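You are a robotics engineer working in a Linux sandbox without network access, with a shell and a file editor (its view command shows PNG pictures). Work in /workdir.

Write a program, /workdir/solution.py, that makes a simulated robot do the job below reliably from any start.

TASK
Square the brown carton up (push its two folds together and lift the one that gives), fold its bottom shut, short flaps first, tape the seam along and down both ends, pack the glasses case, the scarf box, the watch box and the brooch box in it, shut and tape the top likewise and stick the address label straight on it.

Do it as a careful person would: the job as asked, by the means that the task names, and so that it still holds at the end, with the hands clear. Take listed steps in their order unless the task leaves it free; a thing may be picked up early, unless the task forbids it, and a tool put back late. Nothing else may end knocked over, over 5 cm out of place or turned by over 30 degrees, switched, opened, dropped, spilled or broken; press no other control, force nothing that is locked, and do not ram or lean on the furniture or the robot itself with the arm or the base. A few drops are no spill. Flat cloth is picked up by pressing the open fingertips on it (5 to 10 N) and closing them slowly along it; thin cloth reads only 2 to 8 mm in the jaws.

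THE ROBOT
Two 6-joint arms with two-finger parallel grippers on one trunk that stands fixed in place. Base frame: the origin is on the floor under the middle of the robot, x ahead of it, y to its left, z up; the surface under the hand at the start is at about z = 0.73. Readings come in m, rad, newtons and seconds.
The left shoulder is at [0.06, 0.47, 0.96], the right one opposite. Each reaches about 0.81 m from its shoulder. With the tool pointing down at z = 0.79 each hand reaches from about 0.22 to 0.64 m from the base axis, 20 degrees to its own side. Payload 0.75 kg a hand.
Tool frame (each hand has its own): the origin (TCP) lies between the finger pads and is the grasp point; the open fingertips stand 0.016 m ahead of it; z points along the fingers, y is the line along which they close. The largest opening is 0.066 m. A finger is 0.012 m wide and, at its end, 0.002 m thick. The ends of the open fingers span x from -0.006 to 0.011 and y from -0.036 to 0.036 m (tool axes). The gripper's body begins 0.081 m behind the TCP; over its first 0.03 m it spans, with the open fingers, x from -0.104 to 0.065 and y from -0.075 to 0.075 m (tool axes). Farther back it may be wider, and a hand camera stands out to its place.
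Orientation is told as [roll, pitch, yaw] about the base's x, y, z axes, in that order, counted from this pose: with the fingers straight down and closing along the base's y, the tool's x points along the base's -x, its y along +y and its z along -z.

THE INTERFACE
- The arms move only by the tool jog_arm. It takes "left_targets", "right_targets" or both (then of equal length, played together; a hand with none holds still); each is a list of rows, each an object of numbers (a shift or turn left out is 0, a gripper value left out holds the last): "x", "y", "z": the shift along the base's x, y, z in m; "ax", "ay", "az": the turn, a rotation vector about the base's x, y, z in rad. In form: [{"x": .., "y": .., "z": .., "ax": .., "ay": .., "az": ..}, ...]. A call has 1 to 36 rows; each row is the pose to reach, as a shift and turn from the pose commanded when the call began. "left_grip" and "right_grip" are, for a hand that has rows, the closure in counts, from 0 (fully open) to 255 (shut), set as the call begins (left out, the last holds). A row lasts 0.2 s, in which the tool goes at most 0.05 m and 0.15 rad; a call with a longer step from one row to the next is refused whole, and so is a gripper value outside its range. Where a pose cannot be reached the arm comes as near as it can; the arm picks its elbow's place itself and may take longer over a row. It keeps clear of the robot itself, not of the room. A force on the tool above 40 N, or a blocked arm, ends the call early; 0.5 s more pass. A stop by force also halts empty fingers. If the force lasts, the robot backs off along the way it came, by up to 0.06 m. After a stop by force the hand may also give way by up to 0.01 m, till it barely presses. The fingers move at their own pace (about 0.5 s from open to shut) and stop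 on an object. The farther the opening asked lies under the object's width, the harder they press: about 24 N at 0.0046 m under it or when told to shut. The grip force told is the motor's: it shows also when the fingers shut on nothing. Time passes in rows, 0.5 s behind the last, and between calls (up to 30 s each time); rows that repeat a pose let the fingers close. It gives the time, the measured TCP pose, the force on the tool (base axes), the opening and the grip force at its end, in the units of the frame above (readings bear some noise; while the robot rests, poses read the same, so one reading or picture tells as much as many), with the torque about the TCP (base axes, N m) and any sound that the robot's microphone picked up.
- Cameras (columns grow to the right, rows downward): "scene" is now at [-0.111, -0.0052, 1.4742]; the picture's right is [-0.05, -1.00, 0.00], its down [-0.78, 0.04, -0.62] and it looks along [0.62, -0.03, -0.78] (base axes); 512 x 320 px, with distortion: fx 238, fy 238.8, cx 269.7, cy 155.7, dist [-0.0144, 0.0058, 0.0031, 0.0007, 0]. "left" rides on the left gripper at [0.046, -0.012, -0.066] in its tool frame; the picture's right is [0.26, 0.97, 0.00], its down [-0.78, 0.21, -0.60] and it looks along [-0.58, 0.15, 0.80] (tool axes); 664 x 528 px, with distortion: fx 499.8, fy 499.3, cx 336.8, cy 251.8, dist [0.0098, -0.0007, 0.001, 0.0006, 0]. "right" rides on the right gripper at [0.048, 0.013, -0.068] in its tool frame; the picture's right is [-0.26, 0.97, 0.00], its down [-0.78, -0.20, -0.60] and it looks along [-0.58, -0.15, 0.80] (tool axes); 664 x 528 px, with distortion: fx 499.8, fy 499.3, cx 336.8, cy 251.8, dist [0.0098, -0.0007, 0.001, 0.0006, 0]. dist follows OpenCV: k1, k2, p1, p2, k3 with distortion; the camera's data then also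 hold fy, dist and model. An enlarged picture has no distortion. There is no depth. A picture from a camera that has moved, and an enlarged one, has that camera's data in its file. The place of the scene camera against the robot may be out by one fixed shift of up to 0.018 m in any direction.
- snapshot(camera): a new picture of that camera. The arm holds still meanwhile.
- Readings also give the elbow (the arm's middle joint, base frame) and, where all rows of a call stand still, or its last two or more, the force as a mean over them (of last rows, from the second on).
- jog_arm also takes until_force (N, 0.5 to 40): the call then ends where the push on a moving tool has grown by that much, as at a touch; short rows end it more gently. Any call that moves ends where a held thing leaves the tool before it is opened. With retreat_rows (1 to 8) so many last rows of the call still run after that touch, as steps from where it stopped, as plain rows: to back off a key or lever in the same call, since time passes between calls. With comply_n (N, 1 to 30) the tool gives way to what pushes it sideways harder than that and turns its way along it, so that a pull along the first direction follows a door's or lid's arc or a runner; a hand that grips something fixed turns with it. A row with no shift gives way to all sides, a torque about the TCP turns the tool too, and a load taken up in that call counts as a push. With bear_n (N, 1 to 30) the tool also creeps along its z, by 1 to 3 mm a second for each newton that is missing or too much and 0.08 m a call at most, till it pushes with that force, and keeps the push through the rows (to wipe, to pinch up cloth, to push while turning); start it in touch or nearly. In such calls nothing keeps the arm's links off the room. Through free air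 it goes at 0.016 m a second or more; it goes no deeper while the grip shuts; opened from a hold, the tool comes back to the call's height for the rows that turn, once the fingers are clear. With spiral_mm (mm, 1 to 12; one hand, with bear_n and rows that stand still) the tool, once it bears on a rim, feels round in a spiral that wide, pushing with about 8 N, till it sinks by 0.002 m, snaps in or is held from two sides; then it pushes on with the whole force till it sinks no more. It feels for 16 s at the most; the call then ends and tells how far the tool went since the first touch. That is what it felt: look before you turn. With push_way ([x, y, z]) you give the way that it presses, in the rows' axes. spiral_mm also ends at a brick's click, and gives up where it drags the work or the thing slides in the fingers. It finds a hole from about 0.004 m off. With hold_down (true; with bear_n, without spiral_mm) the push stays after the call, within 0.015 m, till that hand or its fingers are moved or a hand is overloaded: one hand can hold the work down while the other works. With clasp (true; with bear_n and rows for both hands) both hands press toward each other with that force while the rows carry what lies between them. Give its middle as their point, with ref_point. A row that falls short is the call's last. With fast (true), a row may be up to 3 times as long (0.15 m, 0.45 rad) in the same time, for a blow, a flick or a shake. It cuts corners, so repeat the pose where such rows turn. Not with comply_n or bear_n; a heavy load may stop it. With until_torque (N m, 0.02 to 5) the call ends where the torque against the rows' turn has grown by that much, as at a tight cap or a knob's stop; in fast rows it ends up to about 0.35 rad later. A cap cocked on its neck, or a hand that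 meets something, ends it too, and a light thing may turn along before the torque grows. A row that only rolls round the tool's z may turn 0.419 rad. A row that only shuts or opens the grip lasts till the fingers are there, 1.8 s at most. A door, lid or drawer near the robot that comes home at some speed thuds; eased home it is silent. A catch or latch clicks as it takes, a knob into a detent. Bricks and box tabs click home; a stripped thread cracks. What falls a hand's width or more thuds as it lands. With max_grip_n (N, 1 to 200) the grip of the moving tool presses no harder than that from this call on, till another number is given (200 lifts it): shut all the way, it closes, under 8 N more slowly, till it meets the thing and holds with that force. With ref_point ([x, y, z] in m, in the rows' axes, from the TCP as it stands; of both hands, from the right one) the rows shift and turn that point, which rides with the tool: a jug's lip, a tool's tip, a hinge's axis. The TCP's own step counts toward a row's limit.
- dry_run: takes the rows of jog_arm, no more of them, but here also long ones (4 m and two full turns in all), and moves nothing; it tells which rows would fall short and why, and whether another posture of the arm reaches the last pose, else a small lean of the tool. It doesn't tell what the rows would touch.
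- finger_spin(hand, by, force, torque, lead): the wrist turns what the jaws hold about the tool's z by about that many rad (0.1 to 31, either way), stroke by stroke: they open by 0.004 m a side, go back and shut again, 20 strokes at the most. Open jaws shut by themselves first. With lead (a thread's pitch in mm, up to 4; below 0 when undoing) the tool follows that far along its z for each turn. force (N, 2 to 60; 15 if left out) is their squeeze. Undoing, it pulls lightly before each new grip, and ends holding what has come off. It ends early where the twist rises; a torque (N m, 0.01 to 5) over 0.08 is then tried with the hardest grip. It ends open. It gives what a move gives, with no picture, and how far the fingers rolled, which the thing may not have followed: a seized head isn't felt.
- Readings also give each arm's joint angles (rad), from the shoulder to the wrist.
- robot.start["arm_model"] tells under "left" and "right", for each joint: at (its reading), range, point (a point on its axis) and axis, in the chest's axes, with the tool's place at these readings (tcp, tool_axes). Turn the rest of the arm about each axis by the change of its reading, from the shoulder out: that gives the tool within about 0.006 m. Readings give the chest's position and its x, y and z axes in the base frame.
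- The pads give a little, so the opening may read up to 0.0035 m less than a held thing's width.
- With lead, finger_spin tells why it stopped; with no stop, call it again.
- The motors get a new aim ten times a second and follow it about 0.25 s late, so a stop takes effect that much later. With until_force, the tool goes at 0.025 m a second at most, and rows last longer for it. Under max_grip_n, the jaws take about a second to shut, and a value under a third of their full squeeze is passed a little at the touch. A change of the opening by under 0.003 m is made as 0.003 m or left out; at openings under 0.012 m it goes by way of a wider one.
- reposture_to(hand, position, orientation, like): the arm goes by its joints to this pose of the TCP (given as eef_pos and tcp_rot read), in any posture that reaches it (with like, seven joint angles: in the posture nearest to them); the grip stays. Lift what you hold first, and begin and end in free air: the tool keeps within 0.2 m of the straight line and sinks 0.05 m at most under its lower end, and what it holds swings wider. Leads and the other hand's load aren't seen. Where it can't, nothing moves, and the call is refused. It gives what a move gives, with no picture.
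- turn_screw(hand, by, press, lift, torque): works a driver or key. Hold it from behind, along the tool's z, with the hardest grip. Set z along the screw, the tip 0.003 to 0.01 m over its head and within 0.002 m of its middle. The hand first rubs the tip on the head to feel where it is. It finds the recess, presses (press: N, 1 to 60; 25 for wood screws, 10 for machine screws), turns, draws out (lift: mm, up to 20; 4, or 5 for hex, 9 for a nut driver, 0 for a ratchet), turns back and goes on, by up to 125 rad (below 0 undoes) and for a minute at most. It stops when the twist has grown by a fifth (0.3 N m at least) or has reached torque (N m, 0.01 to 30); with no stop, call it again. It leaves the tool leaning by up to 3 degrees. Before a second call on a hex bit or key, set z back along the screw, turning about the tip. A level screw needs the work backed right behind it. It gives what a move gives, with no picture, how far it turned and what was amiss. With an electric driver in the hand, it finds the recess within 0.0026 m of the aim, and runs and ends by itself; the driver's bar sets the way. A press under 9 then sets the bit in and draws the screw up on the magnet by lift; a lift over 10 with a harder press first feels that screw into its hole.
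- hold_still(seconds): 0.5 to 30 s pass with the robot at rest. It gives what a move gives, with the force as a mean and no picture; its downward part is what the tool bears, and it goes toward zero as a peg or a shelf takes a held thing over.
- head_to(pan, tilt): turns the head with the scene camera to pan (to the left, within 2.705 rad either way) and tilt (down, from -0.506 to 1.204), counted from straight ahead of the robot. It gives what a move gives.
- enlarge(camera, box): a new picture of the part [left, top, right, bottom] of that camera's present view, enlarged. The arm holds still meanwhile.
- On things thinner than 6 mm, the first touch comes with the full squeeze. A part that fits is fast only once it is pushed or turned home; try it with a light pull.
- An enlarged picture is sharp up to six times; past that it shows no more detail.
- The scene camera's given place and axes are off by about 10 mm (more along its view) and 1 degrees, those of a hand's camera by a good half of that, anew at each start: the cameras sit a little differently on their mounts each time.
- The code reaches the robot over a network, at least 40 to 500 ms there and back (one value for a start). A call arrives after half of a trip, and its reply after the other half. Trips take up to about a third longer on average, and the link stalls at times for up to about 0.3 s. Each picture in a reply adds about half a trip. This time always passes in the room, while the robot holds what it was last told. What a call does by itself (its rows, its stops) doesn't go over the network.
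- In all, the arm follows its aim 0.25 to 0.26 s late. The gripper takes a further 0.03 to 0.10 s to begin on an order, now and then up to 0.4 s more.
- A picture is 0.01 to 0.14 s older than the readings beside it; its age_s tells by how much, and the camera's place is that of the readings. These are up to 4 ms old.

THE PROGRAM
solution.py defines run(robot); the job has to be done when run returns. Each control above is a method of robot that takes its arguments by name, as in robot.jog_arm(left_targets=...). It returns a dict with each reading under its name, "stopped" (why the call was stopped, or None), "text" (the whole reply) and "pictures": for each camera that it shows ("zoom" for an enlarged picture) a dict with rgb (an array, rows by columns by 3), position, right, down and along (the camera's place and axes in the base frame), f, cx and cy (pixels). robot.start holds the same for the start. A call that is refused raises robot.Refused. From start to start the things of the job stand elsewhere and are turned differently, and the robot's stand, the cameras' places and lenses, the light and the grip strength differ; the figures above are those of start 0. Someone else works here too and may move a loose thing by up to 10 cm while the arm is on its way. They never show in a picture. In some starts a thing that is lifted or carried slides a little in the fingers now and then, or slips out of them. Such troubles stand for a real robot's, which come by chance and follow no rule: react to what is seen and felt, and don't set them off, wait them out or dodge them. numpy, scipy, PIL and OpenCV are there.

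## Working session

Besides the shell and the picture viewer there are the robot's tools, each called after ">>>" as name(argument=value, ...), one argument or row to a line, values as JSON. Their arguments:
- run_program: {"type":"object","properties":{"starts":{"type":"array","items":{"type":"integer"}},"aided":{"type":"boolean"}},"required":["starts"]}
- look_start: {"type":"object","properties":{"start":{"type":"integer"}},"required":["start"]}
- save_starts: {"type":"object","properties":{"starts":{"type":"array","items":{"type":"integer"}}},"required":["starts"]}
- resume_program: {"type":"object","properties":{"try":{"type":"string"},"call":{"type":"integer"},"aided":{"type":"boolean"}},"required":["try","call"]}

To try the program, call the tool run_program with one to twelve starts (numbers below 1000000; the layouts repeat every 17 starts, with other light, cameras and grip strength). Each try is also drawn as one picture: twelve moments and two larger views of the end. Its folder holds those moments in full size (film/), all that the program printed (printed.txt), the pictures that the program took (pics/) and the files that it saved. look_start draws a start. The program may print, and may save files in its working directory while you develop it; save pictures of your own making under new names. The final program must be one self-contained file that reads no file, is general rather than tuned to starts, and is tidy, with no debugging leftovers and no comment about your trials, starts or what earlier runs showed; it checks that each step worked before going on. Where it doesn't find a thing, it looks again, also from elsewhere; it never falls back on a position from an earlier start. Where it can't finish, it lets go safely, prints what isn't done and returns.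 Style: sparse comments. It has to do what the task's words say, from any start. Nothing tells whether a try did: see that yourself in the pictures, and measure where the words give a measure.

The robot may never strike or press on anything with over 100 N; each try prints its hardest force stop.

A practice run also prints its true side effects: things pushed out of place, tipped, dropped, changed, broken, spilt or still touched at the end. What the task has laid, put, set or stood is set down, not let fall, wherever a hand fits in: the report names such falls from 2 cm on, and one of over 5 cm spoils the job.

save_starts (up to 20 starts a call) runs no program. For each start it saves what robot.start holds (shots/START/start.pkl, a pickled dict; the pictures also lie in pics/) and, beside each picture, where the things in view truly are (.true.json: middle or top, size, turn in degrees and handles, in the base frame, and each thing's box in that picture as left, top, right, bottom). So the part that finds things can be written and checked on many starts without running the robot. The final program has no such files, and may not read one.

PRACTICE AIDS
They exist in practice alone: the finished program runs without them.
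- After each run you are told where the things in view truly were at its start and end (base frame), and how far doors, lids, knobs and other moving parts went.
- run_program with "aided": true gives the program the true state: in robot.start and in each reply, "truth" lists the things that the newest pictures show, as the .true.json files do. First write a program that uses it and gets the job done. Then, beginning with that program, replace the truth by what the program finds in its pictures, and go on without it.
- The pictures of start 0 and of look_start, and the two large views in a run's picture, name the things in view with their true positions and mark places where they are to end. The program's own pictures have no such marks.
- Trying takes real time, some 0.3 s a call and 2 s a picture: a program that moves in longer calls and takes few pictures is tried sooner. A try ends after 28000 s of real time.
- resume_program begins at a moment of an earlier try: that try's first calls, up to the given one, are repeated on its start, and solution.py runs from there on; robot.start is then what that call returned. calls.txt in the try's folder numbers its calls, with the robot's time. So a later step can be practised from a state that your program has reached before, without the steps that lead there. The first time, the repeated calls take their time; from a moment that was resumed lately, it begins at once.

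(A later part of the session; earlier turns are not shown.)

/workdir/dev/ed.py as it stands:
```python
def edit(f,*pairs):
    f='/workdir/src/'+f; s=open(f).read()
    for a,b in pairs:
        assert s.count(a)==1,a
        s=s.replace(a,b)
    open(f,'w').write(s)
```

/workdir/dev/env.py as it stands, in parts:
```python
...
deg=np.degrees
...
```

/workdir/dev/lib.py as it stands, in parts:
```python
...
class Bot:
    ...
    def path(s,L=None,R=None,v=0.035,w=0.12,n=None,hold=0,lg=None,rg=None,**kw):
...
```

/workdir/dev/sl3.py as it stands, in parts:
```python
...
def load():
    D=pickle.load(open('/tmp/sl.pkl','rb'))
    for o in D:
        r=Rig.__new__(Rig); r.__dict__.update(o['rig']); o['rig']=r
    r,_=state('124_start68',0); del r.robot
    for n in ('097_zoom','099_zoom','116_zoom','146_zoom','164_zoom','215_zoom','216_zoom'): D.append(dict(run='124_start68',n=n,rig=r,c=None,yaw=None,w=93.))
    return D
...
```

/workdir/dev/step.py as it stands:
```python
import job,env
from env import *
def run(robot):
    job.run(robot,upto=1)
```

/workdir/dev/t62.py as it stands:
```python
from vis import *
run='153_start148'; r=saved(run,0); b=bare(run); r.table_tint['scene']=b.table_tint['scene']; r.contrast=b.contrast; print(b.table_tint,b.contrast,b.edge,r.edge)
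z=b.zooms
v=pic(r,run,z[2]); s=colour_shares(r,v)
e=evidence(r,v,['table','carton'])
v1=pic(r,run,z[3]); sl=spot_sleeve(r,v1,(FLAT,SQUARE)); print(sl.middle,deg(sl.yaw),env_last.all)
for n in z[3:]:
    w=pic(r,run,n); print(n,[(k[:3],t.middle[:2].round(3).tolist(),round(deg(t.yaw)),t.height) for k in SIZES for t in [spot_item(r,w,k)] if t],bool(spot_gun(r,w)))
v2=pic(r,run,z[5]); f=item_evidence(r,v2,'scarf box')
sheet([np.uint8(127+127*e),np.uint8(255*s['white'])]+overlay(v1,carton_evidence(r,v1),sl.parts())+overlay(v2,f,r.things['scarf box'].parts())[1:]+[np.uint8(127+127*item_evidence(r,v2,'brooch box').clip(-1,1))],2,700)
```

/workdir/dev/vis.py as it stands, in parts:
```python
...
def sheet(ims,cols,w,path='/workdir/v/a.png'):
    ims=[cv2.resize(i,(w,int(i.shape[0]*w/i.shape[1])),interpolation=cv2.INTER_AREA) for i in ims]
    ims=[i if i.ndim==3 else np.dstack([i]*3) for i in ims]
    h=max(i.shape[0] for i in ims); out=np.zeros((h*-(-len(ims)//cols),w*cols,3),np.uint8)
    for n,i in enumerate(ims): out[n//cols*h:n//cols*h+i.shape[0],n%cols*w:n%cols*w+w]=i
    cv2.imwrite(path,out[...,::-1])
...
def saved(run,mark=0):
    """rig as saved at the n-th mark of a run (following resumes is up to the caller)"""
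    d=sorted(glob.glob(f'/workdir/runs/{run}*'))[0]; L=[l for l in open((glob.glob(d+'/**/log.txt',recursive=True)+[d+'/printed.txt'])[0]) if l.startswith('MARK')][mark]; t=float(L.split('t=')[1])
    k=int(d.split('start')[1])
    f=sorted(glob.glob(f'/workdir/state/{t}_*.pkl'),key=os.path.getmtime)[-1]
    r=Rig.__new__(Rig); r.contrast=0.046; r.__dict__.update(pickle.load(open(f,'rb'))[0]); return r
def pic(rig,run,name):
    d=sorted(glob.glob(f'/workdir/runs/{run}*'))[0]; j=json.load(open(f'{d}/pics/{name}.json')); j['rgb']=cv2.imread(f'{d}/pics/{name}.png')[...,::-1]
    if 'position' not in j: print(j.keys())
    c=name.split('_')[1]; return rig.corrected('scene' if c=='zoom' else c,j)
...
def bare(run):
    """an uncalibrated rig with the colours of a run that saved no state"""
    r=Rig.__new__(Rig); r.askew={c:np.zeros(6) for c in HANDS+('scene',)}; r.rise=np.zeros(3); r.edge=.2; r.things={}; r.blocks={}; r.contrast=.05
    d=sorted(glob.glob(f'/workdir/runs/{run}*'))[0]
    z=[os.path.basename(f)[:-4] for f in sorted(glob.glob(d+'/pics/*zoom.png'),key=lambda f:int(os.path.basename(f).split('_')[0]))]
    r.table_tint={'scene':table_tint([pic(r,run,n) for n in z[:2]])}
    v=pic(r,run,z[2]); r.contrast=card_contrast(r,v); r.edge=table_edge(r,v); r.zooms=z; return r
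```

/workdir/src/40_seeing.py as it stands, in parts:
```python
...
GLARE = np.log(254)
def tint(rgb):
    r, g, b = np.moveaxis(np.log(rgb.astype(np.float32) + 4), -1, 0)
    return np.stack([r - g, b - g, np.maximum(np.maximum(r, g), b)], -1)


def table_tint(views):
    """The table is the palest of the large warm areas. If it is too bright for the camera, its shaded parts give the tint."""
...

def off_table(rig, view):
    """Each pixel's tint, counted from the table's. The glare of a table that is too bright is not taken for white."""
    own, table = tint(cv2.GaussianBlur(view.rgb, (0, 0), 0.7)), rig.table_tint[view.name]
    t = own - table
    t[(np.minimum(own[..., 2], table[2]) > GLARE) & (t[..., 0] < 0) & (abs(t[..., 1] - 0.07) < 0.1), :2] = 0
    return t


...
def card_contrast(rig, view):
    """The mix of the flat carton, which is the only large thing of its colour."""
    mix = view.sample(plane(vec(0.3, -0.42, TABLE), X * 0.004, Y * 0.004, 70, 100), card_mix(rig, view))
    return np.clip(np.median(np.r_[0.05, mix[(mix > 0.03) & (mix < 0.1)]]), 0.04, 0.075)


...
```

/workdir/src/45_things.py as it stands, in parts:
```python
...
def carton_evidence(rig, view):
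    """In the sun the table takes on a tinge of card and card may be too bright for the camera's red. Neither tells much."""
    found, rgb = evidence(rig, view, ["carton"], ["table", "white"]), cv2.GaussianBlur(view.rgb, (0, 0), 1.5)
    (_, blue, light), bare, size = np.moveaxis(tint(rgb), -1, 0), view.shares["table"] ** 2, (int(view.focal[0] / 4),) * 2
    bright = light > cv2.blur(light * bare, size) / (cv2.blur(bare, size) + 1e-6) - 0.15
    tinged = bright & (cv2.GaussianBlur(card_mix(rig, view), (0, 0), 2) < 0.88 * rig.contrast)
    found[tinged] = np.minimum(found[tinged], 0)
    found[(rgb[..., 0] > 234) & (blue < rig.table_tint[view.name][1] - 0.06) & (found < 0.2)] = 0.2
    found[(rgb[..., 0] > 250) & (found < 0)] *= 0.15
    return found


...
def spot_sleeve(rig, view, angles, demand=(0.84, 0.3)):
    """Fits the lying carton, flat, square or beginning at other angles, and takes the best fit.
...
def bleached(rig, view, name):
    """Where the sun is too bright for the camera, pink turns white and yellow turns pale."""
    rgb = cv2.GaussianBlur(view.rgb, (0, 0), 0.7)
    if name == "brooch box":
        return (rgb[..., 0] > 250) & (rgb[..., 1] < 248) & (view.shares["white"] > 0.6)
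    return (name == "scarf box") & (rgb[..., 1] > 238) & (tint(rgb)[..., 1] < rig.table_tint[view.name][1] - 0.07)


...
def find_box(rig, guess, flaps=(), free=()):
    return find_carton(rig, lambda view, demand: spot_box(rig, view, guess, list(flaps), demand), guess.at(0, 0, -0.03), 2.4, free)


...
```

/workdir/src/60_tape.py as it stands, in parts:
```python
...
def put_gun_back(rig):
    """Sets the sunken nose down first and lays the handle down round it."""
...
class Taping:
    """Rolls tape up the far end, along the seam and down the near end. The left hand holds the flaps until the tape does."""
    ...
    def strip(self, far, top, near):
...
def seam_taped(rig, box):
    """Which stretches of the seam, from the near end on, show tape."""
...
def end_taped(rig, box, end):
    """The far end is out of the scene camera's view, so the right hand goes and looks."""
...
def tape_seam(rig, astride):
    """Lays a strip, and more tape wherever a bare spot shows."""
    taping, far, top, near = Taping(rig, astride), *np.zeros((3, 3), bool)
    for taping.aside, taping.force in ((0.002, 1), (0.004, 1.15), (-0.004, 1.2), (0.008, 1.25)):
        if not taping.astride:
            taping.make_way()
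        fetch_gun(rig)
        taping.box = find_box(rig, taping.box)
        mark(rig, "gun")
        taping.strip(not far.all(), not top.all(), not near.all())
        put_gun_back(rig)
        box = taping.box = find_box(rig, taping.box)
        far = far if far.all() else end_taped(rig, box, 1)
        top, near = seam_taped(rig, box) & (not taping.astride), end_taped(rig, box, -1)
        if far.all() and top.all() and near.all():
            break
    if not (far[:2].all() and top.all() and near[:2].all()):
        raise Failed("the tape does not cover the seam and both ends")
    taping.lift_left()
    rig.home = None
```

```bash
cd /workdir && cat dev/vis.py && cat > dev/t63.py <<'EOF'
from vis import *
run='153_start148'; r=saved(run,0); b=bare(run)
old=r.table_tint['scene'].copy(); new=b.table_tint['scene'].copy(); print(old,new,r.contrast,b.contrast)
z=b.zooms
out=[]
for w in (0,0.5,1):
    r.table_tint['scene']=old*(1-w)+new*w
    v0=pic(r,run,z[2]); r.contrast=card_contrast(r,v0)
    v1=pic(r,run,z[3]); e=carton_evidence(r,v1)
    sl=spot_sleeve(r,v1,(FLAT,SQUARE)); print(w,r.contrast,sl and (sl.middle,deg(sl.yaw)))
    out+=[np.uint8(127+127*e.clip(-1,1))]
sheet([v1.rgb]+out,2,700)
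t=tint(cv2.GaussianBlur(v1.rgb,(0,0),2))
print(v1.rgb.shape)
EOF
cd dev && python t63.py; grep -i -m3 "carton" ../runs/153_start148/*.txt | head
```

```text
import sys; sys.path.insert(0,'/workdir/dev')
from env import *
import env
def data(k): return pickle.load(open(f'/workdir/data/{k}.pkl','rb'))
def sheet(ims,cols,w,path='/workdir/v/a.png'):
    ims=[cv2.resize(i,(w,int(i.shape[0]*w/i.shape[1])),interpolation=cv2.INTER_AREA) for i in ims]
    ims=[i if i.ndim==3 else np.dstack([i]*3) for i in ims]
    h=max(i.shape[0] for i in ims); out=np.zeros((h*-(-len(ims)//cols),w*cols,3),np.uint8)
    for n,i in enumerate(ims): out[n//cols*h:n//cols*h+i.shape[0],n%cols*w:n%cols*w+w]=i
    cv2.imwrite(path,out[...,::-1])
import json
def saved(run,mark=0):
    """rig as saved at the n-th mark of a run (following resumes is up to the caller)"""
    d=sorted(glob.glob(f'/workdir/runs/{run}*'))[0]; L=[l for l in open((glob.glob(d+'/**/log.txt',recursive=True)+[d+'/printed.txt'])[0]) if l.startswith('MARK')][mark]; t=float(L.split('t=')[1])
    k=int(d.split('start')[1])
    f=sorted(glob.glob(f'/workdir/state/{t}_*.pkl'),key=os.path.getmtime)[-1]
    r=Rig.__new__(Rig); r.contrast=0.046; r.__dict__.update(pickle.load(open(f,'rb'))[0]); return r
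def pic(rig,run,name):
    d=sorted(glob.glob(f'/workdir/runs/{run}*'))[0]; j=json.load(open(f'{d}/pics/{name}.json')); j['rgb']=cv2.imread(f'{d}/pics/{name}.png')[...,::-1]
    if 'position' not in j: print(j.keys())
    c=name.split('_')[1]; return rig.corrected('scene' if c=='zoom' else c,j)
def overlay(view,found,parts):
    im=view.rgb.copy(); cv2.drawContours(im,cv2.findContours(outline(view,parts),cv2.RETR_LIST,cv2.CHAIN_APPROX_NONE)[0],-1,(0,255,0),1)
    e=np.dstack([np.uint8(127+127*found)]*3); cv2.drawContours(e,cv2.findContours(outline(view,parts),cv2.RETR_LIST,cv2.CHAIN_APPROX_NONE)[0],-1,(0,255,0),1); return [im,e]
def marks(run):
    d=sorted(glob.glob(f'/workdir/runs/{run}*'))[0]
    return [(l.split()[1],int(l.split('call ')[1].split()[0])) for l in open(d+'/log.txt') if l.startswith('MARK')]
def zoom_before(run,call,back=0):
    """name of the last enlarged picture up to that call (whole runs only)"""
    d=sorted(glob.glob(f'/workdir/runs/{run}*'))[0]
    n=sum(1 for l in open(d+'/calls.txt') if 'enlarge' in l and int(l.split()[0])<=call)
    return os.path.basename(sorted(glob.glob(d+'/pics/*zoom.png'),key=lambda f:int(os.path.basename(f).split('_')[0]))[n-1-back])[:-4]
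def bare(run):
    """an uncalibrated rig with the colours of a run that saved no state"""
    r=Rig.__new__(Rig); r.askew={c:np.zeros(6) for c in HANDS+('scene',)}; r.rise=np.zeros(3); r.edge=.2; r.things={}; r.blocks={}; r.contrast=.05
    d=sorted(glob.glob(f'/workdir/runs/{run}*'))[0]
    z=[os.path.basename(f)[:-4] for f in sorted(glob.glob(d+'/pics/*zoom.png'),key=lambda f:int(os.path.basename(f).split('_')[0]))]
    r.table_tint={'scene':table_tint([pic(r,run,n) for n in z[:2]])}
    v=pic(r,run,z[2]); r.contrast=card_contrast(r,v); r.edge=table_edge(r,v); r.zooms=z; return r
[ 0.027 -0.223  5.557] [ 0.165 -0.241  5.557] 0.05464131 0.04
0 0.075 None
0.5 0.06776053 (array([ 0.53 , -0.184,  0.73 ]), np.float64(85.69899240607646))
1 0.04 None
(320, 512, 3)
../runs/153_start148/log.txt:   [39] miss carton #1 [0.602 0.412]
../runs/153_start148/log.txt:   [40] miss carton #2 [0.599 0.489]
../runs/153_start148/log.txt:   [41] miss carton #3 [0.597 0.498]
```

View /workdir/v/a.png

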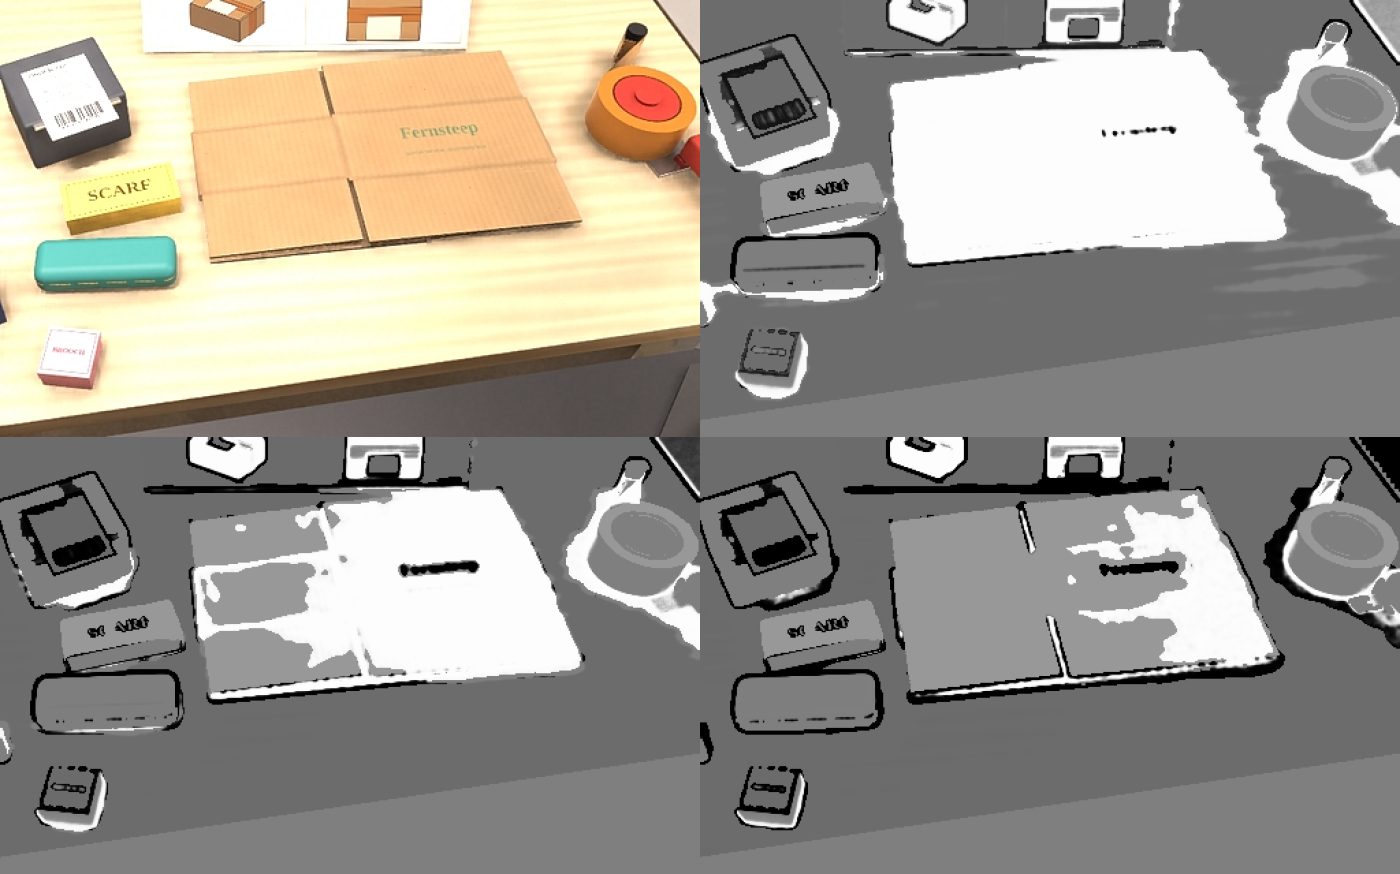

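```bash
cd /workdir && head -30 runs/153_start148/log.txt; ls runs/153_start148; ls shots | tr '\n' ' '
```

```text
   [39] miss carton #1 [0.602 0.412]
   [40] miss carton #2 [0.599 0.489]
   [41] miss carton #3 [0.597 0.498]
   [46] miss brooch box #1 [0.548 0.852]
   [47] miss brooch box #2 [0.949 0.484]
   [48] miss brooch box #3 [0.55  0.854]
   [49] miss brooch box #4 [0.552 0.855]
   [54] miss carton #1 [0.605 0.427]
   [55] miss carton #2 [0.62  0.477]
   [56] miss carton #3 [0.608 0.502]
MARK 0:find_the_things cpu 15 call 59 t=95.8
calls.txt
film
film.png
log.txt
pics
printed.txt
solution.py
0 1 10 11 12 13 14 15 16 2 3 4 5 6 7 8 9 
```

```bash
cd /workdir && cat dev/ed.py && cat > /tmp/e1.py <<'EOF'
import sys; sys.path.insert(0,'/workdir/dev')
from ed import edit
edit('45_things.py',('''    found[(rgb[..., 0] > 250) & (found < 0)] *= 0.15
    return found
''','''    found[(rgb[..., 0] > 250) & (found < 0)] *= 0.15
    return (4 * found).clip(-1, 1) if rig.table_tint[view.name][2] > GLARE else found
'''),
('''    """In the sun the table takes on a tinge of card and card may be too bright for the camera's red. Neither tells much."""
''','''    """In the sun the table takes on a tinge of card and card may be too bright for the camera's red.

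    Neither counts for much, unless the whole picture is that bright."""
'''))
edit('60_tape.py',('''    taping, far, top, near = Taping(rig, astride), *np.zeros((3, 3), bool)
    for taping.aside''','''    def inspect(far):
        box = taping.box = find_box(rig, taping.box)
        return far if far.all() else end_taped(rig, box, 1), seam_taped(rig, box) & (not taping.astride), end_taped(rig, box, -1)

    taping, bare = Taping(rig, astride), np.zeros(3, bool)
    far, top, near = (bare, bare, bare) if astride else inspect(bare)
    for taping.aside'''),
('''        taping.strip(not far.all(), not top.all(), not near.all())
        put_gun_back(rig)
        box = taping.box = find_box(rig, taping.box)
        far = far if far.all() else end_taped(rig, box, 1)
        top, near = seam_taped(rig, box) & (not taping.astride), end_taped(rig, box, -1)
        if far.all() and top.all() and near.all():
            break
''','''        if not all([*far, *top, *near]):
            taping.strip(not far.all(), not top.all(), not near.all())
        put_gun_back(rig)
        far, top, near = inspect(far)
        if all([*far, *top, *near]):
            break
'''),
('''    if not (far[:2].all() and top.all() and near[:2].all()):''','''    if not all([*far[:2], *top, *near[:2]]):'''))
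EOF
python /tmp/e1.py && cd dev && python t62.py
```

```text
def edit(f,*pairs):
    f='/workdir/src/'+f; s=open(f).read()
    for a,b in pairs:
        assert s.count(a)==1,a
        s=s.replace(a,b)
    open(f,'w').write(s)
{'scene': array([ 0.165, -0.241,  5.557], dtype=float32)} 0.04 0.244 0.256
[ 0.533 -0.184  0.73 ] 86.78394142320035 [np.float64(0.88), np.float64(0.609)]
050_zoom [('gla', [0.406, 0.048], 84, 0.036), ('sca', [0.491, 0.025], -85, 0.03), ('add', [0.6, 0.071], 17, 0.075)] False
051_zoom [('gla', [0.406, 0.047], 83, 0.036), ('sca', [0.492, 0.027], -85, 0.03)] True
052_zoom [('gla', [0.405, 0.047], 83, 0.036), ('sca', [0.492, 0.027], -85, 0.03), ('wat', [0.386, 0.185], 15, 0.04), ('add', [0.6, 0.071], 17, 0.075)] True
053_zoom [('gla', [0.406, 0.048], 83, 0.036), ('sca', [0.492, 0.026], -85, 0.03), ('add', [0.605, 0.072], 15, 0.075)] True
054_zoom [('gla', [0.405, 0.047], 83, 0.036), ('sca', [0.491, 0.025], -85, 0.03), ('wat', [0.385, 0.184], 15, 0.04), ('add', [0.599, 0.071], 17, 0.075)] False
055_zoom [('gla', [0.405, 0.047], 83, 0.036), ('sca', [0.491, 0.025], -85, 0.03), ('wat', [0.385, 0.184], 15, 0.04), ('add', [0.599, 0.071], 17, 0.075)] False
056_zoom [('gla', [0.405, 0.047], 83, 0.036), ('sca', [0.491, 0.025], -85, 0.03), ('wat', [0.385, 0.184], 15, 0.04), ('add', [0.599, 0.071], 17, 0.075)] False
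057_zoom [('gla', [0.405, 0.047], 83, 0.036), ('sca', [0.491, 0.025], -85, 0.03), ('wat', [0.385, 0.184], 15, 0.04), ('add', [0.599, 0.071], 17, 0.075)] False
058_zoom [('gla', [0.406, 0.047], 83, 0.036), ('sca', [0.492, 0.026], -86, 0.03)] False
059_zoom [('gla', [0.406, 0.047], 83, 0.036), ('sca', [0.491, 0.026], -85, 0.03), ('wat', [0.386, 0.185], 15, 0.04), ('add', [0.6, 0.071], 18, 0.075)] False
060_zoom [('gla', [0.406, 0.048], 83, 0.036), ('sca', [0.492, 0.026], -85, 0.03), ('add', [0.606, 0.072], 15, 0.075)] False
065_zoom [('gla', [0.406, 0.047], 83, 0.036), ('sca', [0.491, 0.026], -85, 0.03), ('add', [0.6, 0.071], 17, 0.075)] False
066_zoom [('gla', [0.406, 0.047], 83, 0.036), ('sca', [0.491, 0.025], -85, 0.03), ('add', [0.6, 0.071], 17, 0.075)] True
067_zoom [('gla', [0.406, 0.047], 83, 0.036), ('sca', [0.492, 0.025], -86, 0.03), ('wat', [0.381, 0.183], 2, 0.054), ('add', [0.608, 0.072], 17, 0.075)] True
068_zoom [('gla', [0.406, 0.047], 84, 0.036), ('sca', [0.491, 0.026], -85, 0.03), ('wat', [0.386, 0.185], 16, 0.04), ('add', [0.6, 0.071], 17, 0.075)] True
069_zoom [('gla', [0.405, 0.047], 83, 0.036), ('sca', [0.492, 0.026], -85, 0.03), ('add', [0.606, 0.072], 15, 0.075)] True
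071_zoom [] True
```

View /workdir/v/a.png

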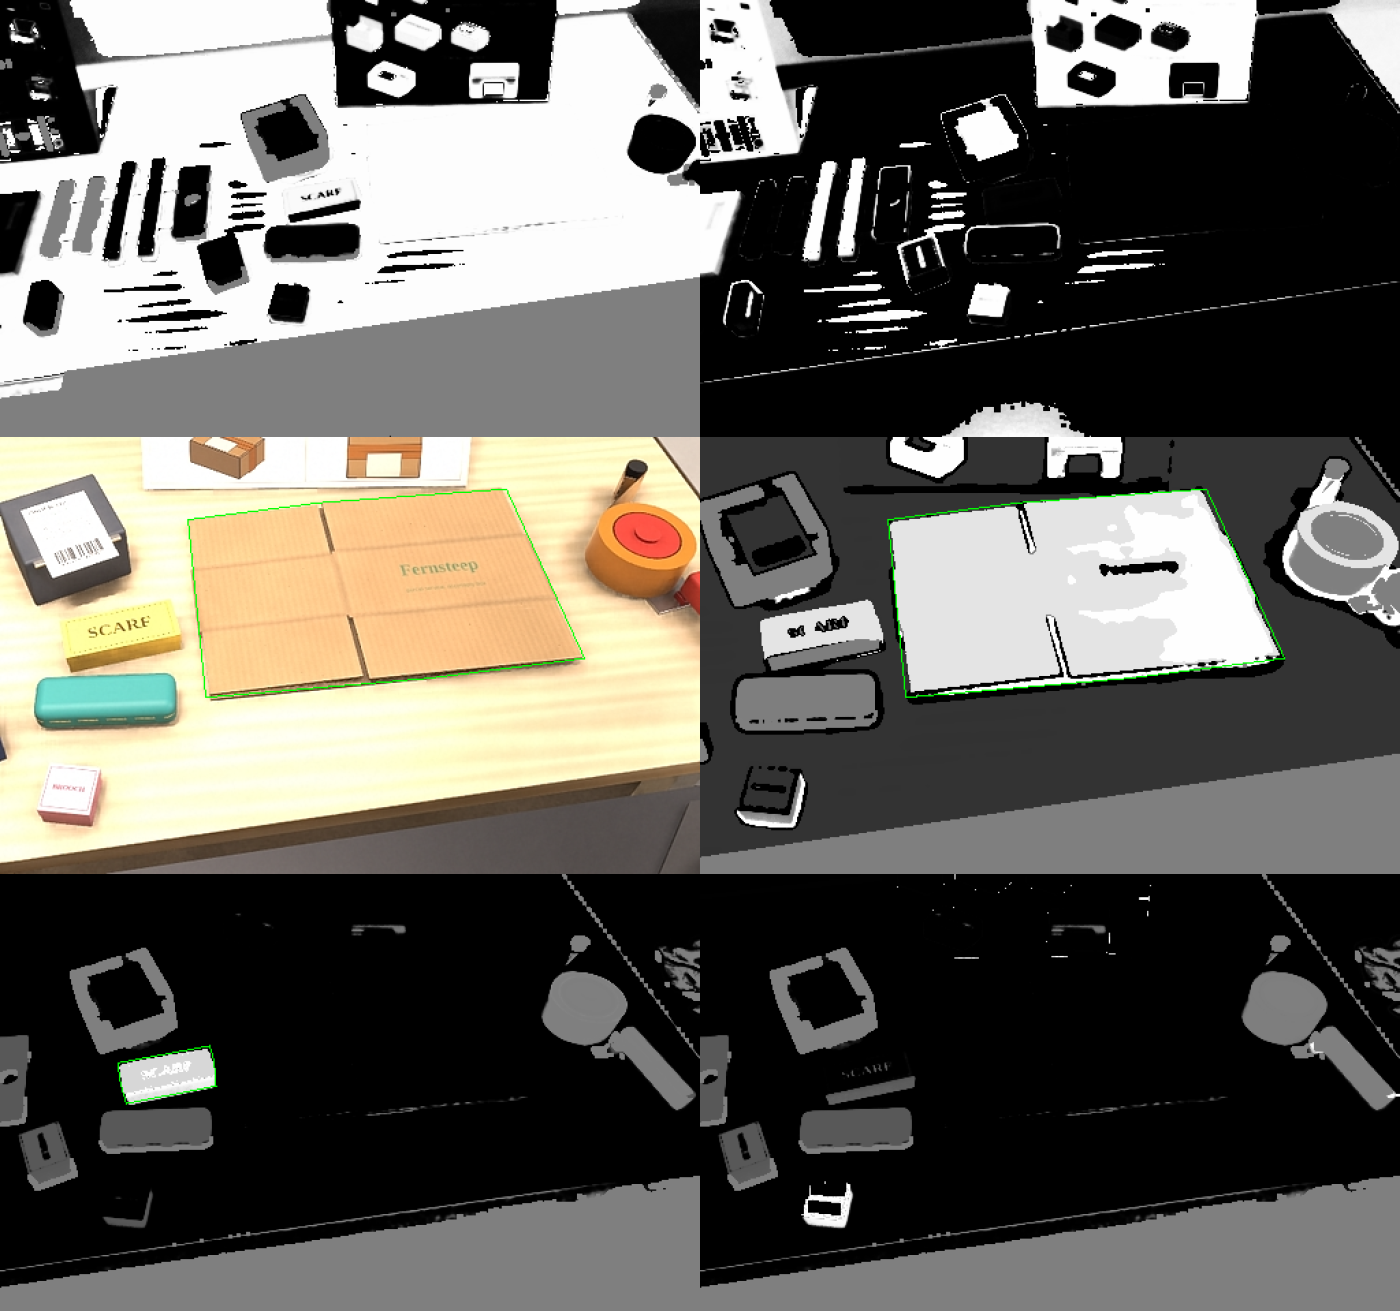

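```bash
cd /workdir && cat > /tmp/e2.py <<'EOF'
import sys; sys.path.insert(0,'/workdir/dev')
from ed import edit
edit('45_things.py',('''    return (4 * found).clip(-1, 1) if rig.table_tint[view.name][2] > GLARE else found
''','''    return (4 * found).clip(-1, 1) if glaring(rig, view) else found
'''),
('''        return (rgb[..., 0] > 250) & (rgb[..., 1] < 248) & (view.shares["white"] > 0.6)
''','''        rimmed = glaring(rig, view) and cv2.blur(view.shares[name], (int(view.focal[0] / 14),) * 2) > 0.02
        return (rgb[..., 0] > 250) & ((rgb[..., 1] < 248) | rimmed) & (view.shares["white"] > 0.6)
'''))
edit('40_seeing.py',('''def off_table(rig, view):''','''def glaring(rig, view):
    return rig.table_tint[view.name][2] > GLARE


def off_table(rig, view):'''),
('''    own, table = tint(cv2.GaussianBlur(view.rgb, (0, 0), 0.7)), rig.table_tint[view.name]
    t = own - table
    t[(np.minimum(own[..., 2], table[2]) > GLARE) & (t[..., 0] < 0) & (abs(t[..., 1] - 0.07) < 0.1), :2] = 0
''','''    own = tint(cv2.GaussianBlur(view.rgb, (0, 0), 0.7))
    t = own - rig.table_tint[view.name]
    t[glaring(rig, view) & (own[..., 2] > GLARE) & (t[..., 0] < 0) & (abs(t[..., 1] - 0.08) < 0.11), :2] = 0
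'''))
EOF
python /tmp/e2.py && cd dev && python t62.py | cut -c1-230 | head -12; cat > t64.py <<'EOF'
from vis import *
import collections
fs=sorted(glob.glob('/workdir/state/*.pkl'),key=os.path.getmtime)
seen={}
for f in fs[-1500:]:
    try: d=pickle.load(open(f,'rb'))[0]
    except Exception as e: continue
    if 'table_tint' in d and d['table_tint']:
        t=d['table_tint']; seen[tuple(round(float(t[k][2]),3) for k in ('scene','left','right'))]=1
a=np.array(list(seen)); print(len(a),(a>GLARE).sum(0), np.sort(a,0)[-8:], GLARE)
EOF
python t64.py
```

```text
{'scene': array([ 0.165, -0.241,  5.557], dtype=float32)} 0.04 0.244 0.256
[ 0.533 -0.184  0.73 ] 86.78394142320035 [np.float64(0.88), np.float64(0.607)]
050_zoom [('gla', [0.406, 0.048], 84, 0.036), ('sca', [0.491, 0.025], -85, 0.03), ('bro', [0.305, 0.087], 75, 0.028), ('add', [0.6, 0.071], 17, 0.075)] False
051_zoom [('gla', [0.406, 0.047], 83, 0.036), ('sca', [0.492, 0.027], -85, 0.03)] True
052_zoom [('gla', [0.405, 0.047], 83, 0.036), ('sca', [0.492, 0.027], -85, 0.03), ('wat', [0.386, 0.185], 15, 0.04), ('bro', [0.305, 0.087], 75, 0.028), ('add', [0.6, 0.071], 17, 0.075)] True
053_zoom [('gla', [0.406, 0.048], 83, 0.036), ('sca', [0.492, 0.026], -85, 0.03), ('add', [0.605, 0.072], 15, 0.075)] True
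054_zoom [('gla', [0.405, 0.047], 83, 0.036), ('sca', [0.491, 0.025], -85, 0.03), ('wat', [0.385, 0.184], 15, 0.04), ('bro', [0.305, 0.087], 75, 0.028), ('add', [0.599, 0.071], 17, 0.075)] False
055_zoom [('gla', [0.405, 0.047], 83, 0.036), ('sca', [0.491, 0.025], -85, 0.03), ('wat', [0.385, 0.184], 15, 0.04), ('bro', [0.305, 0.087], 75, 0.028), ('add', [0.599, 0.071], 17, 0.075)] False
056_zoom [('gla', [0.405, 0.047], 83, 0.036), ('sca', [0.491, 0.025], -85, 0.03), ('wat', [0.385, 0.184], 15, 0.04), ('bro', [0.305, 0.087], 75, 0.028), ('add', [0.599, 0.071], 17, 0.075)] False
057_zoom [('gla', [0.405, 0.047], 83, 0.036), ('sca', [0.491, 0.025], -85, 0.03), ('wat', [0.385, 0.184], 15, 0.04), ('bro', [0.305, 0.087], 75, 0.028), ('add', [0.599, 0.071], 17, 0.075)] False
058_zoom [('gla', [0.406, 0.047], 83, 0.036), ('sca', [0.492, 0.026], -86, 0.03)] False
059_zoom [('gla', [0.406, 0.047], 83, 0.036), ('sca', [0.491, 0.026], -85, 0.03), ('wat', [0.386, 0.185], 15, 0.04), ('bro', [0.305, 0.087], 74, 0.028), ('add', [0.6, 0.071], 18, 0.075)] False
84 [3 0 4] [[5.455 5.455 5.493]
 [5.472 5.464 5.501]
 [5.472 5.472 5.509]
 [5.476 5.472 5.513]
 [5.476 5.481 5.549]
 [5.553 5.509 5.553]
 [5.553 5.509 5.553]
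 [5.557 5.509 5.553]] 5.537334267018537
```

```bash
cd /workdir && cp dev/stub.py solution.py; cp dev/step_full.py dev/step.py; cat dev/stub.py dev/step.py; cat dev/job.py | head -60; rm -rf src_154; cp -r src src_154
```

```text
import sys,contextlib,traceback
sys.path.insert(0,'/workdir/dev')
def run(robot):
    with open('log.txt','w',buffering=1) as f, contextlib.redirect_stdout(f):
        try:
            import step
            step.run(robot)
        except Exception: print('CRASH',traceback.format_exc()[-900:])
    L=open('log.txt').read().splitlines()
    print(*[l[:250] for l in ([l for l in L if l.startswith('MARK')][-1:]+[l for l in L if l.startswith(('FAILED','CRASH','label '))])],sep='\n')
import job,env,traceback
from env import *
_follow=Rig.follow
def follow(rig,ways,*a,**k):
    for h,w in ways.items():
        p=min(w,key=lambda p:slack(h,p)); s=slack(h,p)
        if s<0:
            q=inverse(h,*p); over=(norm(p[0]-0.2*p[1][:,2]-shoulder(h))-0.6058)*1000
            print(f'\n   LIMIT {h} {s:.2f} q={q.round(2)} over={over:.0f}',[f'{f.name}:{f.lineno}' for f in traceback.extract_stack() if '/src/' in f.filename and '20_' not in f.filename][-2:])
    return _follow(rig,ways,*a,**k)
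Rig.follow=follow
def run(robot):
    job.run(robot)
from env import *
import env,traceback
VERBOSE=0
def run(robot,upto=99,stage=None):
    rig=begin(robot); rig.verbose=VERBOSE; rig.showfit=0; rig.blocks.update(ROOM)
    if stage is not None: rig.stage=stage
    for i,(name,step) in enumerate(env.STEPS[:upto]):
        if i<getattr(rig,'stage',0): continue
        t=time.process_time()
        if not attempt(rig,step): print('FAILED',name); return
        rig.stage=i+1; mark(rig,f'{i}:{name.replace(" ","_")} cpu {time.process_time()-t:.0f}')
```

>>> run_program(
  starts=[148,150,153,132,156,157,158,159,160,161,162,163],
)

```text
start 148: the program ran to its end; ended at 396 s after 223 calls; force stops 0; side effects: none; picture: runs/154_start148/film.png
truly, at the start (base frame, m): brown carton middle [0.526, -0.181, 0.732], turned -92.0 degrees; glasses case middle [0.4, 0.048, 0.748], turned -96.0 degrees; brown carton inside top [0.481, -0.18, 0.818], turned -92.0 degrees; scarf box middle [0.484, 0.027, 0.745], turned -84.0 degrees; watch box middle [0.38, 0.186, 0.75], turned -165.0 degrees; brooch box middle [0.299, 0.089, 0.744], turned -105.0 degrees; address label middle [0.593, 0.072, 0.805], turned -73.0 degrees; brown carton back bottom flap middle [0.426, -0.348, 0.742], turned to 0.0 degrees (shut 90.0, open 0.0); brown carton front bottom flap middle [0.432, -0.178, 0.732], turned to 0.0 degrees (shut 90.0, open 0.0); brown carton left bottom flap middle [0.437, -0.143, 0.739], turned to 0.0 degrees (shut 90.0, open 0.0); brown carton back wall middle [0.519, -0.351, 0.742], turned to 178.0 degrees (shut 90.0, open 0.0); brown carton left wall middle [0.527, -0.146, 0.739], turned to 2.0 degrees (shut 90.0, open 0.0); brown carton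 back top flap middle [0.613, -0.354, 0.742], turned to 0.0 degrees (shut 90.0, open 0.0); brown carton front top flap middle [0.619, -0.185, 0.732], turned to 0.0 degrees (shut 90.0, open 0.0); brown carton left top flap middle [0.617, -0.149, 0.739], turned to 0.0 degrees (shut 90.0, open 0.0); phone bridge middle [0.517, 0.245, 0.747], turned -90.0 degrees
truly, at the end (base frame, m): brown carton middle [0.372, -0.248, 0.866], turned -24.0 degrees; glasses case middle [0.398, 0.052, 0.748], turned -98.0 degrees; brown carton inside top [0.407, -0.168, 0.911], turned -24.0 degrees; scarf box middle [0.484, 0.027, 0.745], turned -84.0 degrees; watch box middle [0.38, 0.186, 0.75], turned -165.0 degrees; brooch box middle [0.299, 0.089, 0.744], turned -105.0 degrees; address label middle [0.593, 0.072, 0.805], turned -73.0 degrees; battery pack middle [0.342, 0.44, 0.753], turned -86.0 degrees; purple turntable middle [0.332, 0.605, 0.739], turned -90.0 degrees; red tape gun middle [0.472, -0.598, 0.759], turned 9.0 degrees; side rail middle [0.517, 0.462, 0.747], turned -90.0 degrees; side rail middle [0.517, 0.412, 0.747], turned -90.0 degrees; light bar middle [0.517, 0.361, 0.752], turned 0.0 degrees; bar rest middle [0.517, 0.35, 0.736], turned -90.0 degrees; light bar middle [0.517, 0.309, 0.752], turned 0.0 degrees; slotted post middle [0.417, 0.84, 0.817], turned -90.0 degrees
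truly, parts that move: brown carton back bottom flap turns from 90 (shut) to 0 (open) degrees: 0 at the start, 0 to 90.3 on the way, 53.4 at the end; brown carton front bottom flap turns from 90 (shut) to 0 (open) degrees: 0 at the start, -0.7 to 90.3 on the way, 53.4 at the end; brown carton left bottom flap turns from 90 (shut) to 0 (open) degrees: 0 at the start, 0 to 147.2 on the way, 89.4 at the end; brown carton back wall turns from 90 (shut) to 0 (open) degrees: 178 at the start, 45 to 178 on the way, 92.1 at the end; brown carton left wall turns from 90 (shut) to 0 (open) degrees: 2 at the start, 2 to 135 on the way, 87.9 at the end; brown carton back top flap turns from 90 (shut) to 0 (open) degrees: 0 at the start, -1.8 to 0.9 on the way, 0.1 at the end; brown carton front top flap turns from 90 (shut) to 0 (open) degrees: 0 at the start, 0 to 3.2 on the way, 1.8 at the end; brown carton left top flap turns from 90 (shut) to 0 (open) degrees: 0 at the start, 0 to 0 on the way, -0 at the end
MARK 4:turn_it_for_taping cpu 1 call 129 t=250.6
FAILED shut and tape the bottom

start 150: the program ran to its end; ended at 1307 s after 835 calls; force stops 0; side effects: none; picture: runs/154_start150/film.png
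truly, at the start (base frame, m): brown carton middle [0.446, -0.088, 0.732], turned -91.0 degrees; glasses case middle [0.403, 0.155, 0.748], turned -89.0 degrees; brown carton inside top [0.402, -0.088, 0.818], turned -91.0 degrees; scarf box middle [0.5, 0.125, 0.745], turned -100.0 degrees; watch box middle [0.315, 0.108, 0.75], turned 19.0 degrees; brooch box middle [0.373, 0.299, 0.744], turned 133.0 degrees; address label middle [0.637, 0.143, 0.805], turned -112.0 degrees; brown carton left bottom flap middle [0.357, -0.052, 0.739], turned to 0.0 degrees (shut 90.0, open 0.0); brown carton front bottom flap middle [0.353, -0.087, 0.732], turned to 0.0 degrees (shut 90.0, open 0.0); brown carton left wall middle [0.447, -0.053, 0.739], turned to 2.0 degrees (shut 90.0, open 0.0); brown carton back bottom flap middle [0.349, -0.256, 0.742], turned to 0.0 degrees (shut 90.0, open 0.0); brown carton back wall middle [0.443, -0.258, 0.742], turned to 178.0 degrees (shut 90.0, open 0.0); phone bridge middle [0.517, 0.345, 0.747], turned -90.0 degrees; brown carton left top flap middle [0.537, -0.055, 0.739], turned to 0.0 degrees (shut 90.0, open 0.0); brown carton front top flap middle [0.54, -0.09, 0.732], turned to 0.0 degrees (shut 90.0, open 0.0); light bar middle [0.517, 0.409, 0.752], turned 0.0 degrees
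truly, at the end (base frame, m): brown carton middle [0.395, -0.229, 0.782], turned 153.0 degrees; brooch box middle [0.523, -0.156, 0.751], turned -27.0 degrees; address label middle [0.457, -0.113, 0.835], turned -117.0 degrees; battery pack middle [0.342, 0.54, 0.753], turned -86.0 degrees; side rail middle [0.517, 0.512, 0.747], turned -90.0 degrees; light bar middle [0.517, 0.461, 0.752], turned 0.0 degrees; side rail middle [0.517, 0.562, 0.747], turned -90.0 degrees; light bar middle [0.517, 0.409, 0.752], turned 0.0 degrees; bar rest middle [0.517, 0.45, 0.736], turned -90.0 degrees; orange t-shirt middle [0.54, -0.759, 0.76], its own corners (two of the hem, then the upper outer ends) [[0.554, -0.793, 0.737], [0.557, -0.766, 0.731], [0.625, -0.701, 0.731], [0.439, -0.787, 0.731]], the middle of its top edge [0.522, -0.715, 0.732], 21% lying open; phone bridge middle [0.517, 0.345, 0.747], turned -90.0 degrees; red tape gun middle [0.548, -0.453, 0.759], turned 21.0 degrees
truly, parts that move: brown carton left bottom flap turns from 90 (shut) to 0 (open) degrees: 0 at the start, 0 to 147.9 on the way, 89.7 at the end; brown carton front bottom flap turns from 90 (shut) to 0 (open) degrees: 0 at the start, -1.8 to 90.3 on the way, 90 at the end; brown carton left wall turns from 90 (shut) to 0 (open) degrees: 2 at the start, 2 to 135 on the way, 88.3 at the end; brown carton back bottom flap turns from 90 (shut) to 0 (open) degrees: 0 at the start, 0 to 90.3 on the way, 90 at the end; brown carton back wall turns from 90 (shut) to 0 (open) degrees: 178 at the start, 45 to 178 on the way, 91.7 at the end; brown carton left top flap turns from 90 (shut) to 0 (open) degrees: 0 at the start, 0 to 126.2 on the way, 90 at the end; brown carton front top flap turns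 from 90 (shut) to 0 (open) degrees: 0 at the start, -81.5 to 90.3 on the way, 90.1 at the end; brown carton right bottom flap turns from 90 (shut) to 0 (open) degrees: -0 at the start, -0 to 145.6 on the way, 89.7 at the end
MARK 12:stick_the_label_on cpu 4 call 835 t=1306.8
label 0.98312694 [5.198 1.866 0.   ] 0.4812629413397061

start 153: the program ran to its end; ended at 2974 s after 1790 calls; force stops 0; side effects: none; picture: runs/154_start153/film.png
truly, at the start (base frame, m): brown carton middle [0.343, -0.168, 0.732], turned -78.0 degrees; glasses case middle [0.329, 0.08, 0.748], turned -64.0 degrees; brown carton inside top [0.299, -0.177, 0.818], turned -78.0 degrees; scarf box middle [0.525, -0.018, 0.745], turned -105.0 degrees; watch box middle [0.261, 0.271, 0.75], turned 138.0 degrees; brooch box middle [0.442, 0.182, 0.744], turned 65.0 degrees; address label middle [0.556, 0.182, 0.805], turned -104.0 degrees; brown carton left wall middle [0.336, -0.134, 0.739], turned to 2.0 degrees (shut 90.0, open 0.0); brown carton left top flap middle [0.424, -0.115, 0.739], turned to 0.0 degrees (shut 90.0, open 0.0); brown carton front top flap middle [0.435, -0.149, 0.732], turned to 0.0 degrees (shut 90.0, open 0.0); brown carton left bottom flap middle [0.248, -0.152, 0.739], turned to 0.0 degrees (shut 90.0, open 0.0); brown carton front bottom flap middle [0.251, -0.187, 0.732], turned to 0.0 degrees (shut 90.0, open 0.0); brown carton back wall middle [0.378, -0.334, 0.742], turned to 178.0 degrees (shut 90.0, open 0.0); brown carton back top flap middle [0.47, -0.315, 0.742], turned to 0.0 degrees (shut 90.0, open 0.0); brown carton back bottom flap middle [0.286, -0.354, 0.742], turned to 0.0 degrees (shut 90.0, open 0.0); label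 feeder middle [0.581, 0.176, 0.767], turned -104.0 degrees
truly, at the end (base frame, m): brown carton middle [0.385, -0.232, 0.782], turned 155.0 degrees; scarf box middle [0.364, -0.171, 0.752], turned -25.0 degrees; address label middle [0.556, 0.182, 0.805], turned -104.0 degrees; battery pack middle [0.292, 0.49, 0.753], turned -86.0 degrees; side rail middle [0.467, 0.512, 0.747], turned -90.0 degrees; side rail middle [0.467, 0.462, 0.747], turned -90.0 degrees; purple turntable middle [0.282, 0.655, 0.739], turned -90.0 degrees; light bar middle [0.467, 0.411, 0.752], turned 0.0 degrees; bar rest middle [0.467, 0.4, 0.736], turned -90.0 degrees; light bar middle [0.467, 0.359, 0.752], turned 0.0 degrees; orange t-shirt middle [0.49, -0.809, 0.76], its own corners (two of the hem, then the upper outer ends) [[0.503, -0.843, 0.737], [0.507, -0.816, 0.731], [0.575, -0.751, 0.731], [0.389, -0.837, 0.731]], the middle of its top edge [0.472, -0.765, 0.732], 21% lying open; red tape gun middle [0.496, -0.51, 0.759], turned 16.0 degrees; phone bridge middle [0.467, 0.295, 0.747], turned -90.0 degrees
truly, parts that move: brown carton left wall turns from 90 (shut) to 0 (open) degrees: 2 at the start, 2 to 135 on the way, 88.4 at the end; brown carton left top flap turns from 90 (shut) to 0 (open) degrees: 0 at the start, 0 to 126.2 on the way, 90 at the end; brown carton front top flap turns from 90 (shut) to 0 (open) degrees: 0 at the start, -84.3 to 90.3 on the way, 90 at the end; brown carton left bottom flap turns from 90 (shut) to 0 (open) degrees: 0 at the start, 0 to 148.1 on the way, 89.7 at the end; brown carton front bottom flap turns from 90 (shut) to 0 (open) degrees: 0 at the start, -1.5 to 90.3 on the way, 90 at the end; brown carton back wall turns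 from 90 (shut) to 0 (open) degrees: 178 at the start, 45 to 178 on the way, 91.6 at the end; brown carton back top flap turns from 90 (shut) to 0 (open) degrees: 0 at the start, -83.7 to 90.3 on the way, 90.3 at the end; brown carton back bottom flap turns from 90 (shut) to 0 (open) degrees: 0 at the start, -1.6 to 90.3 on the way, 90 at the end
MARK gun call 1711 t=2846.7
FAILED shut and tape the top

start 132: the program ran to its end; ended at 584 s after 301 calls; force stops 0; side effects: none; picture: runs/154_start132/film.png
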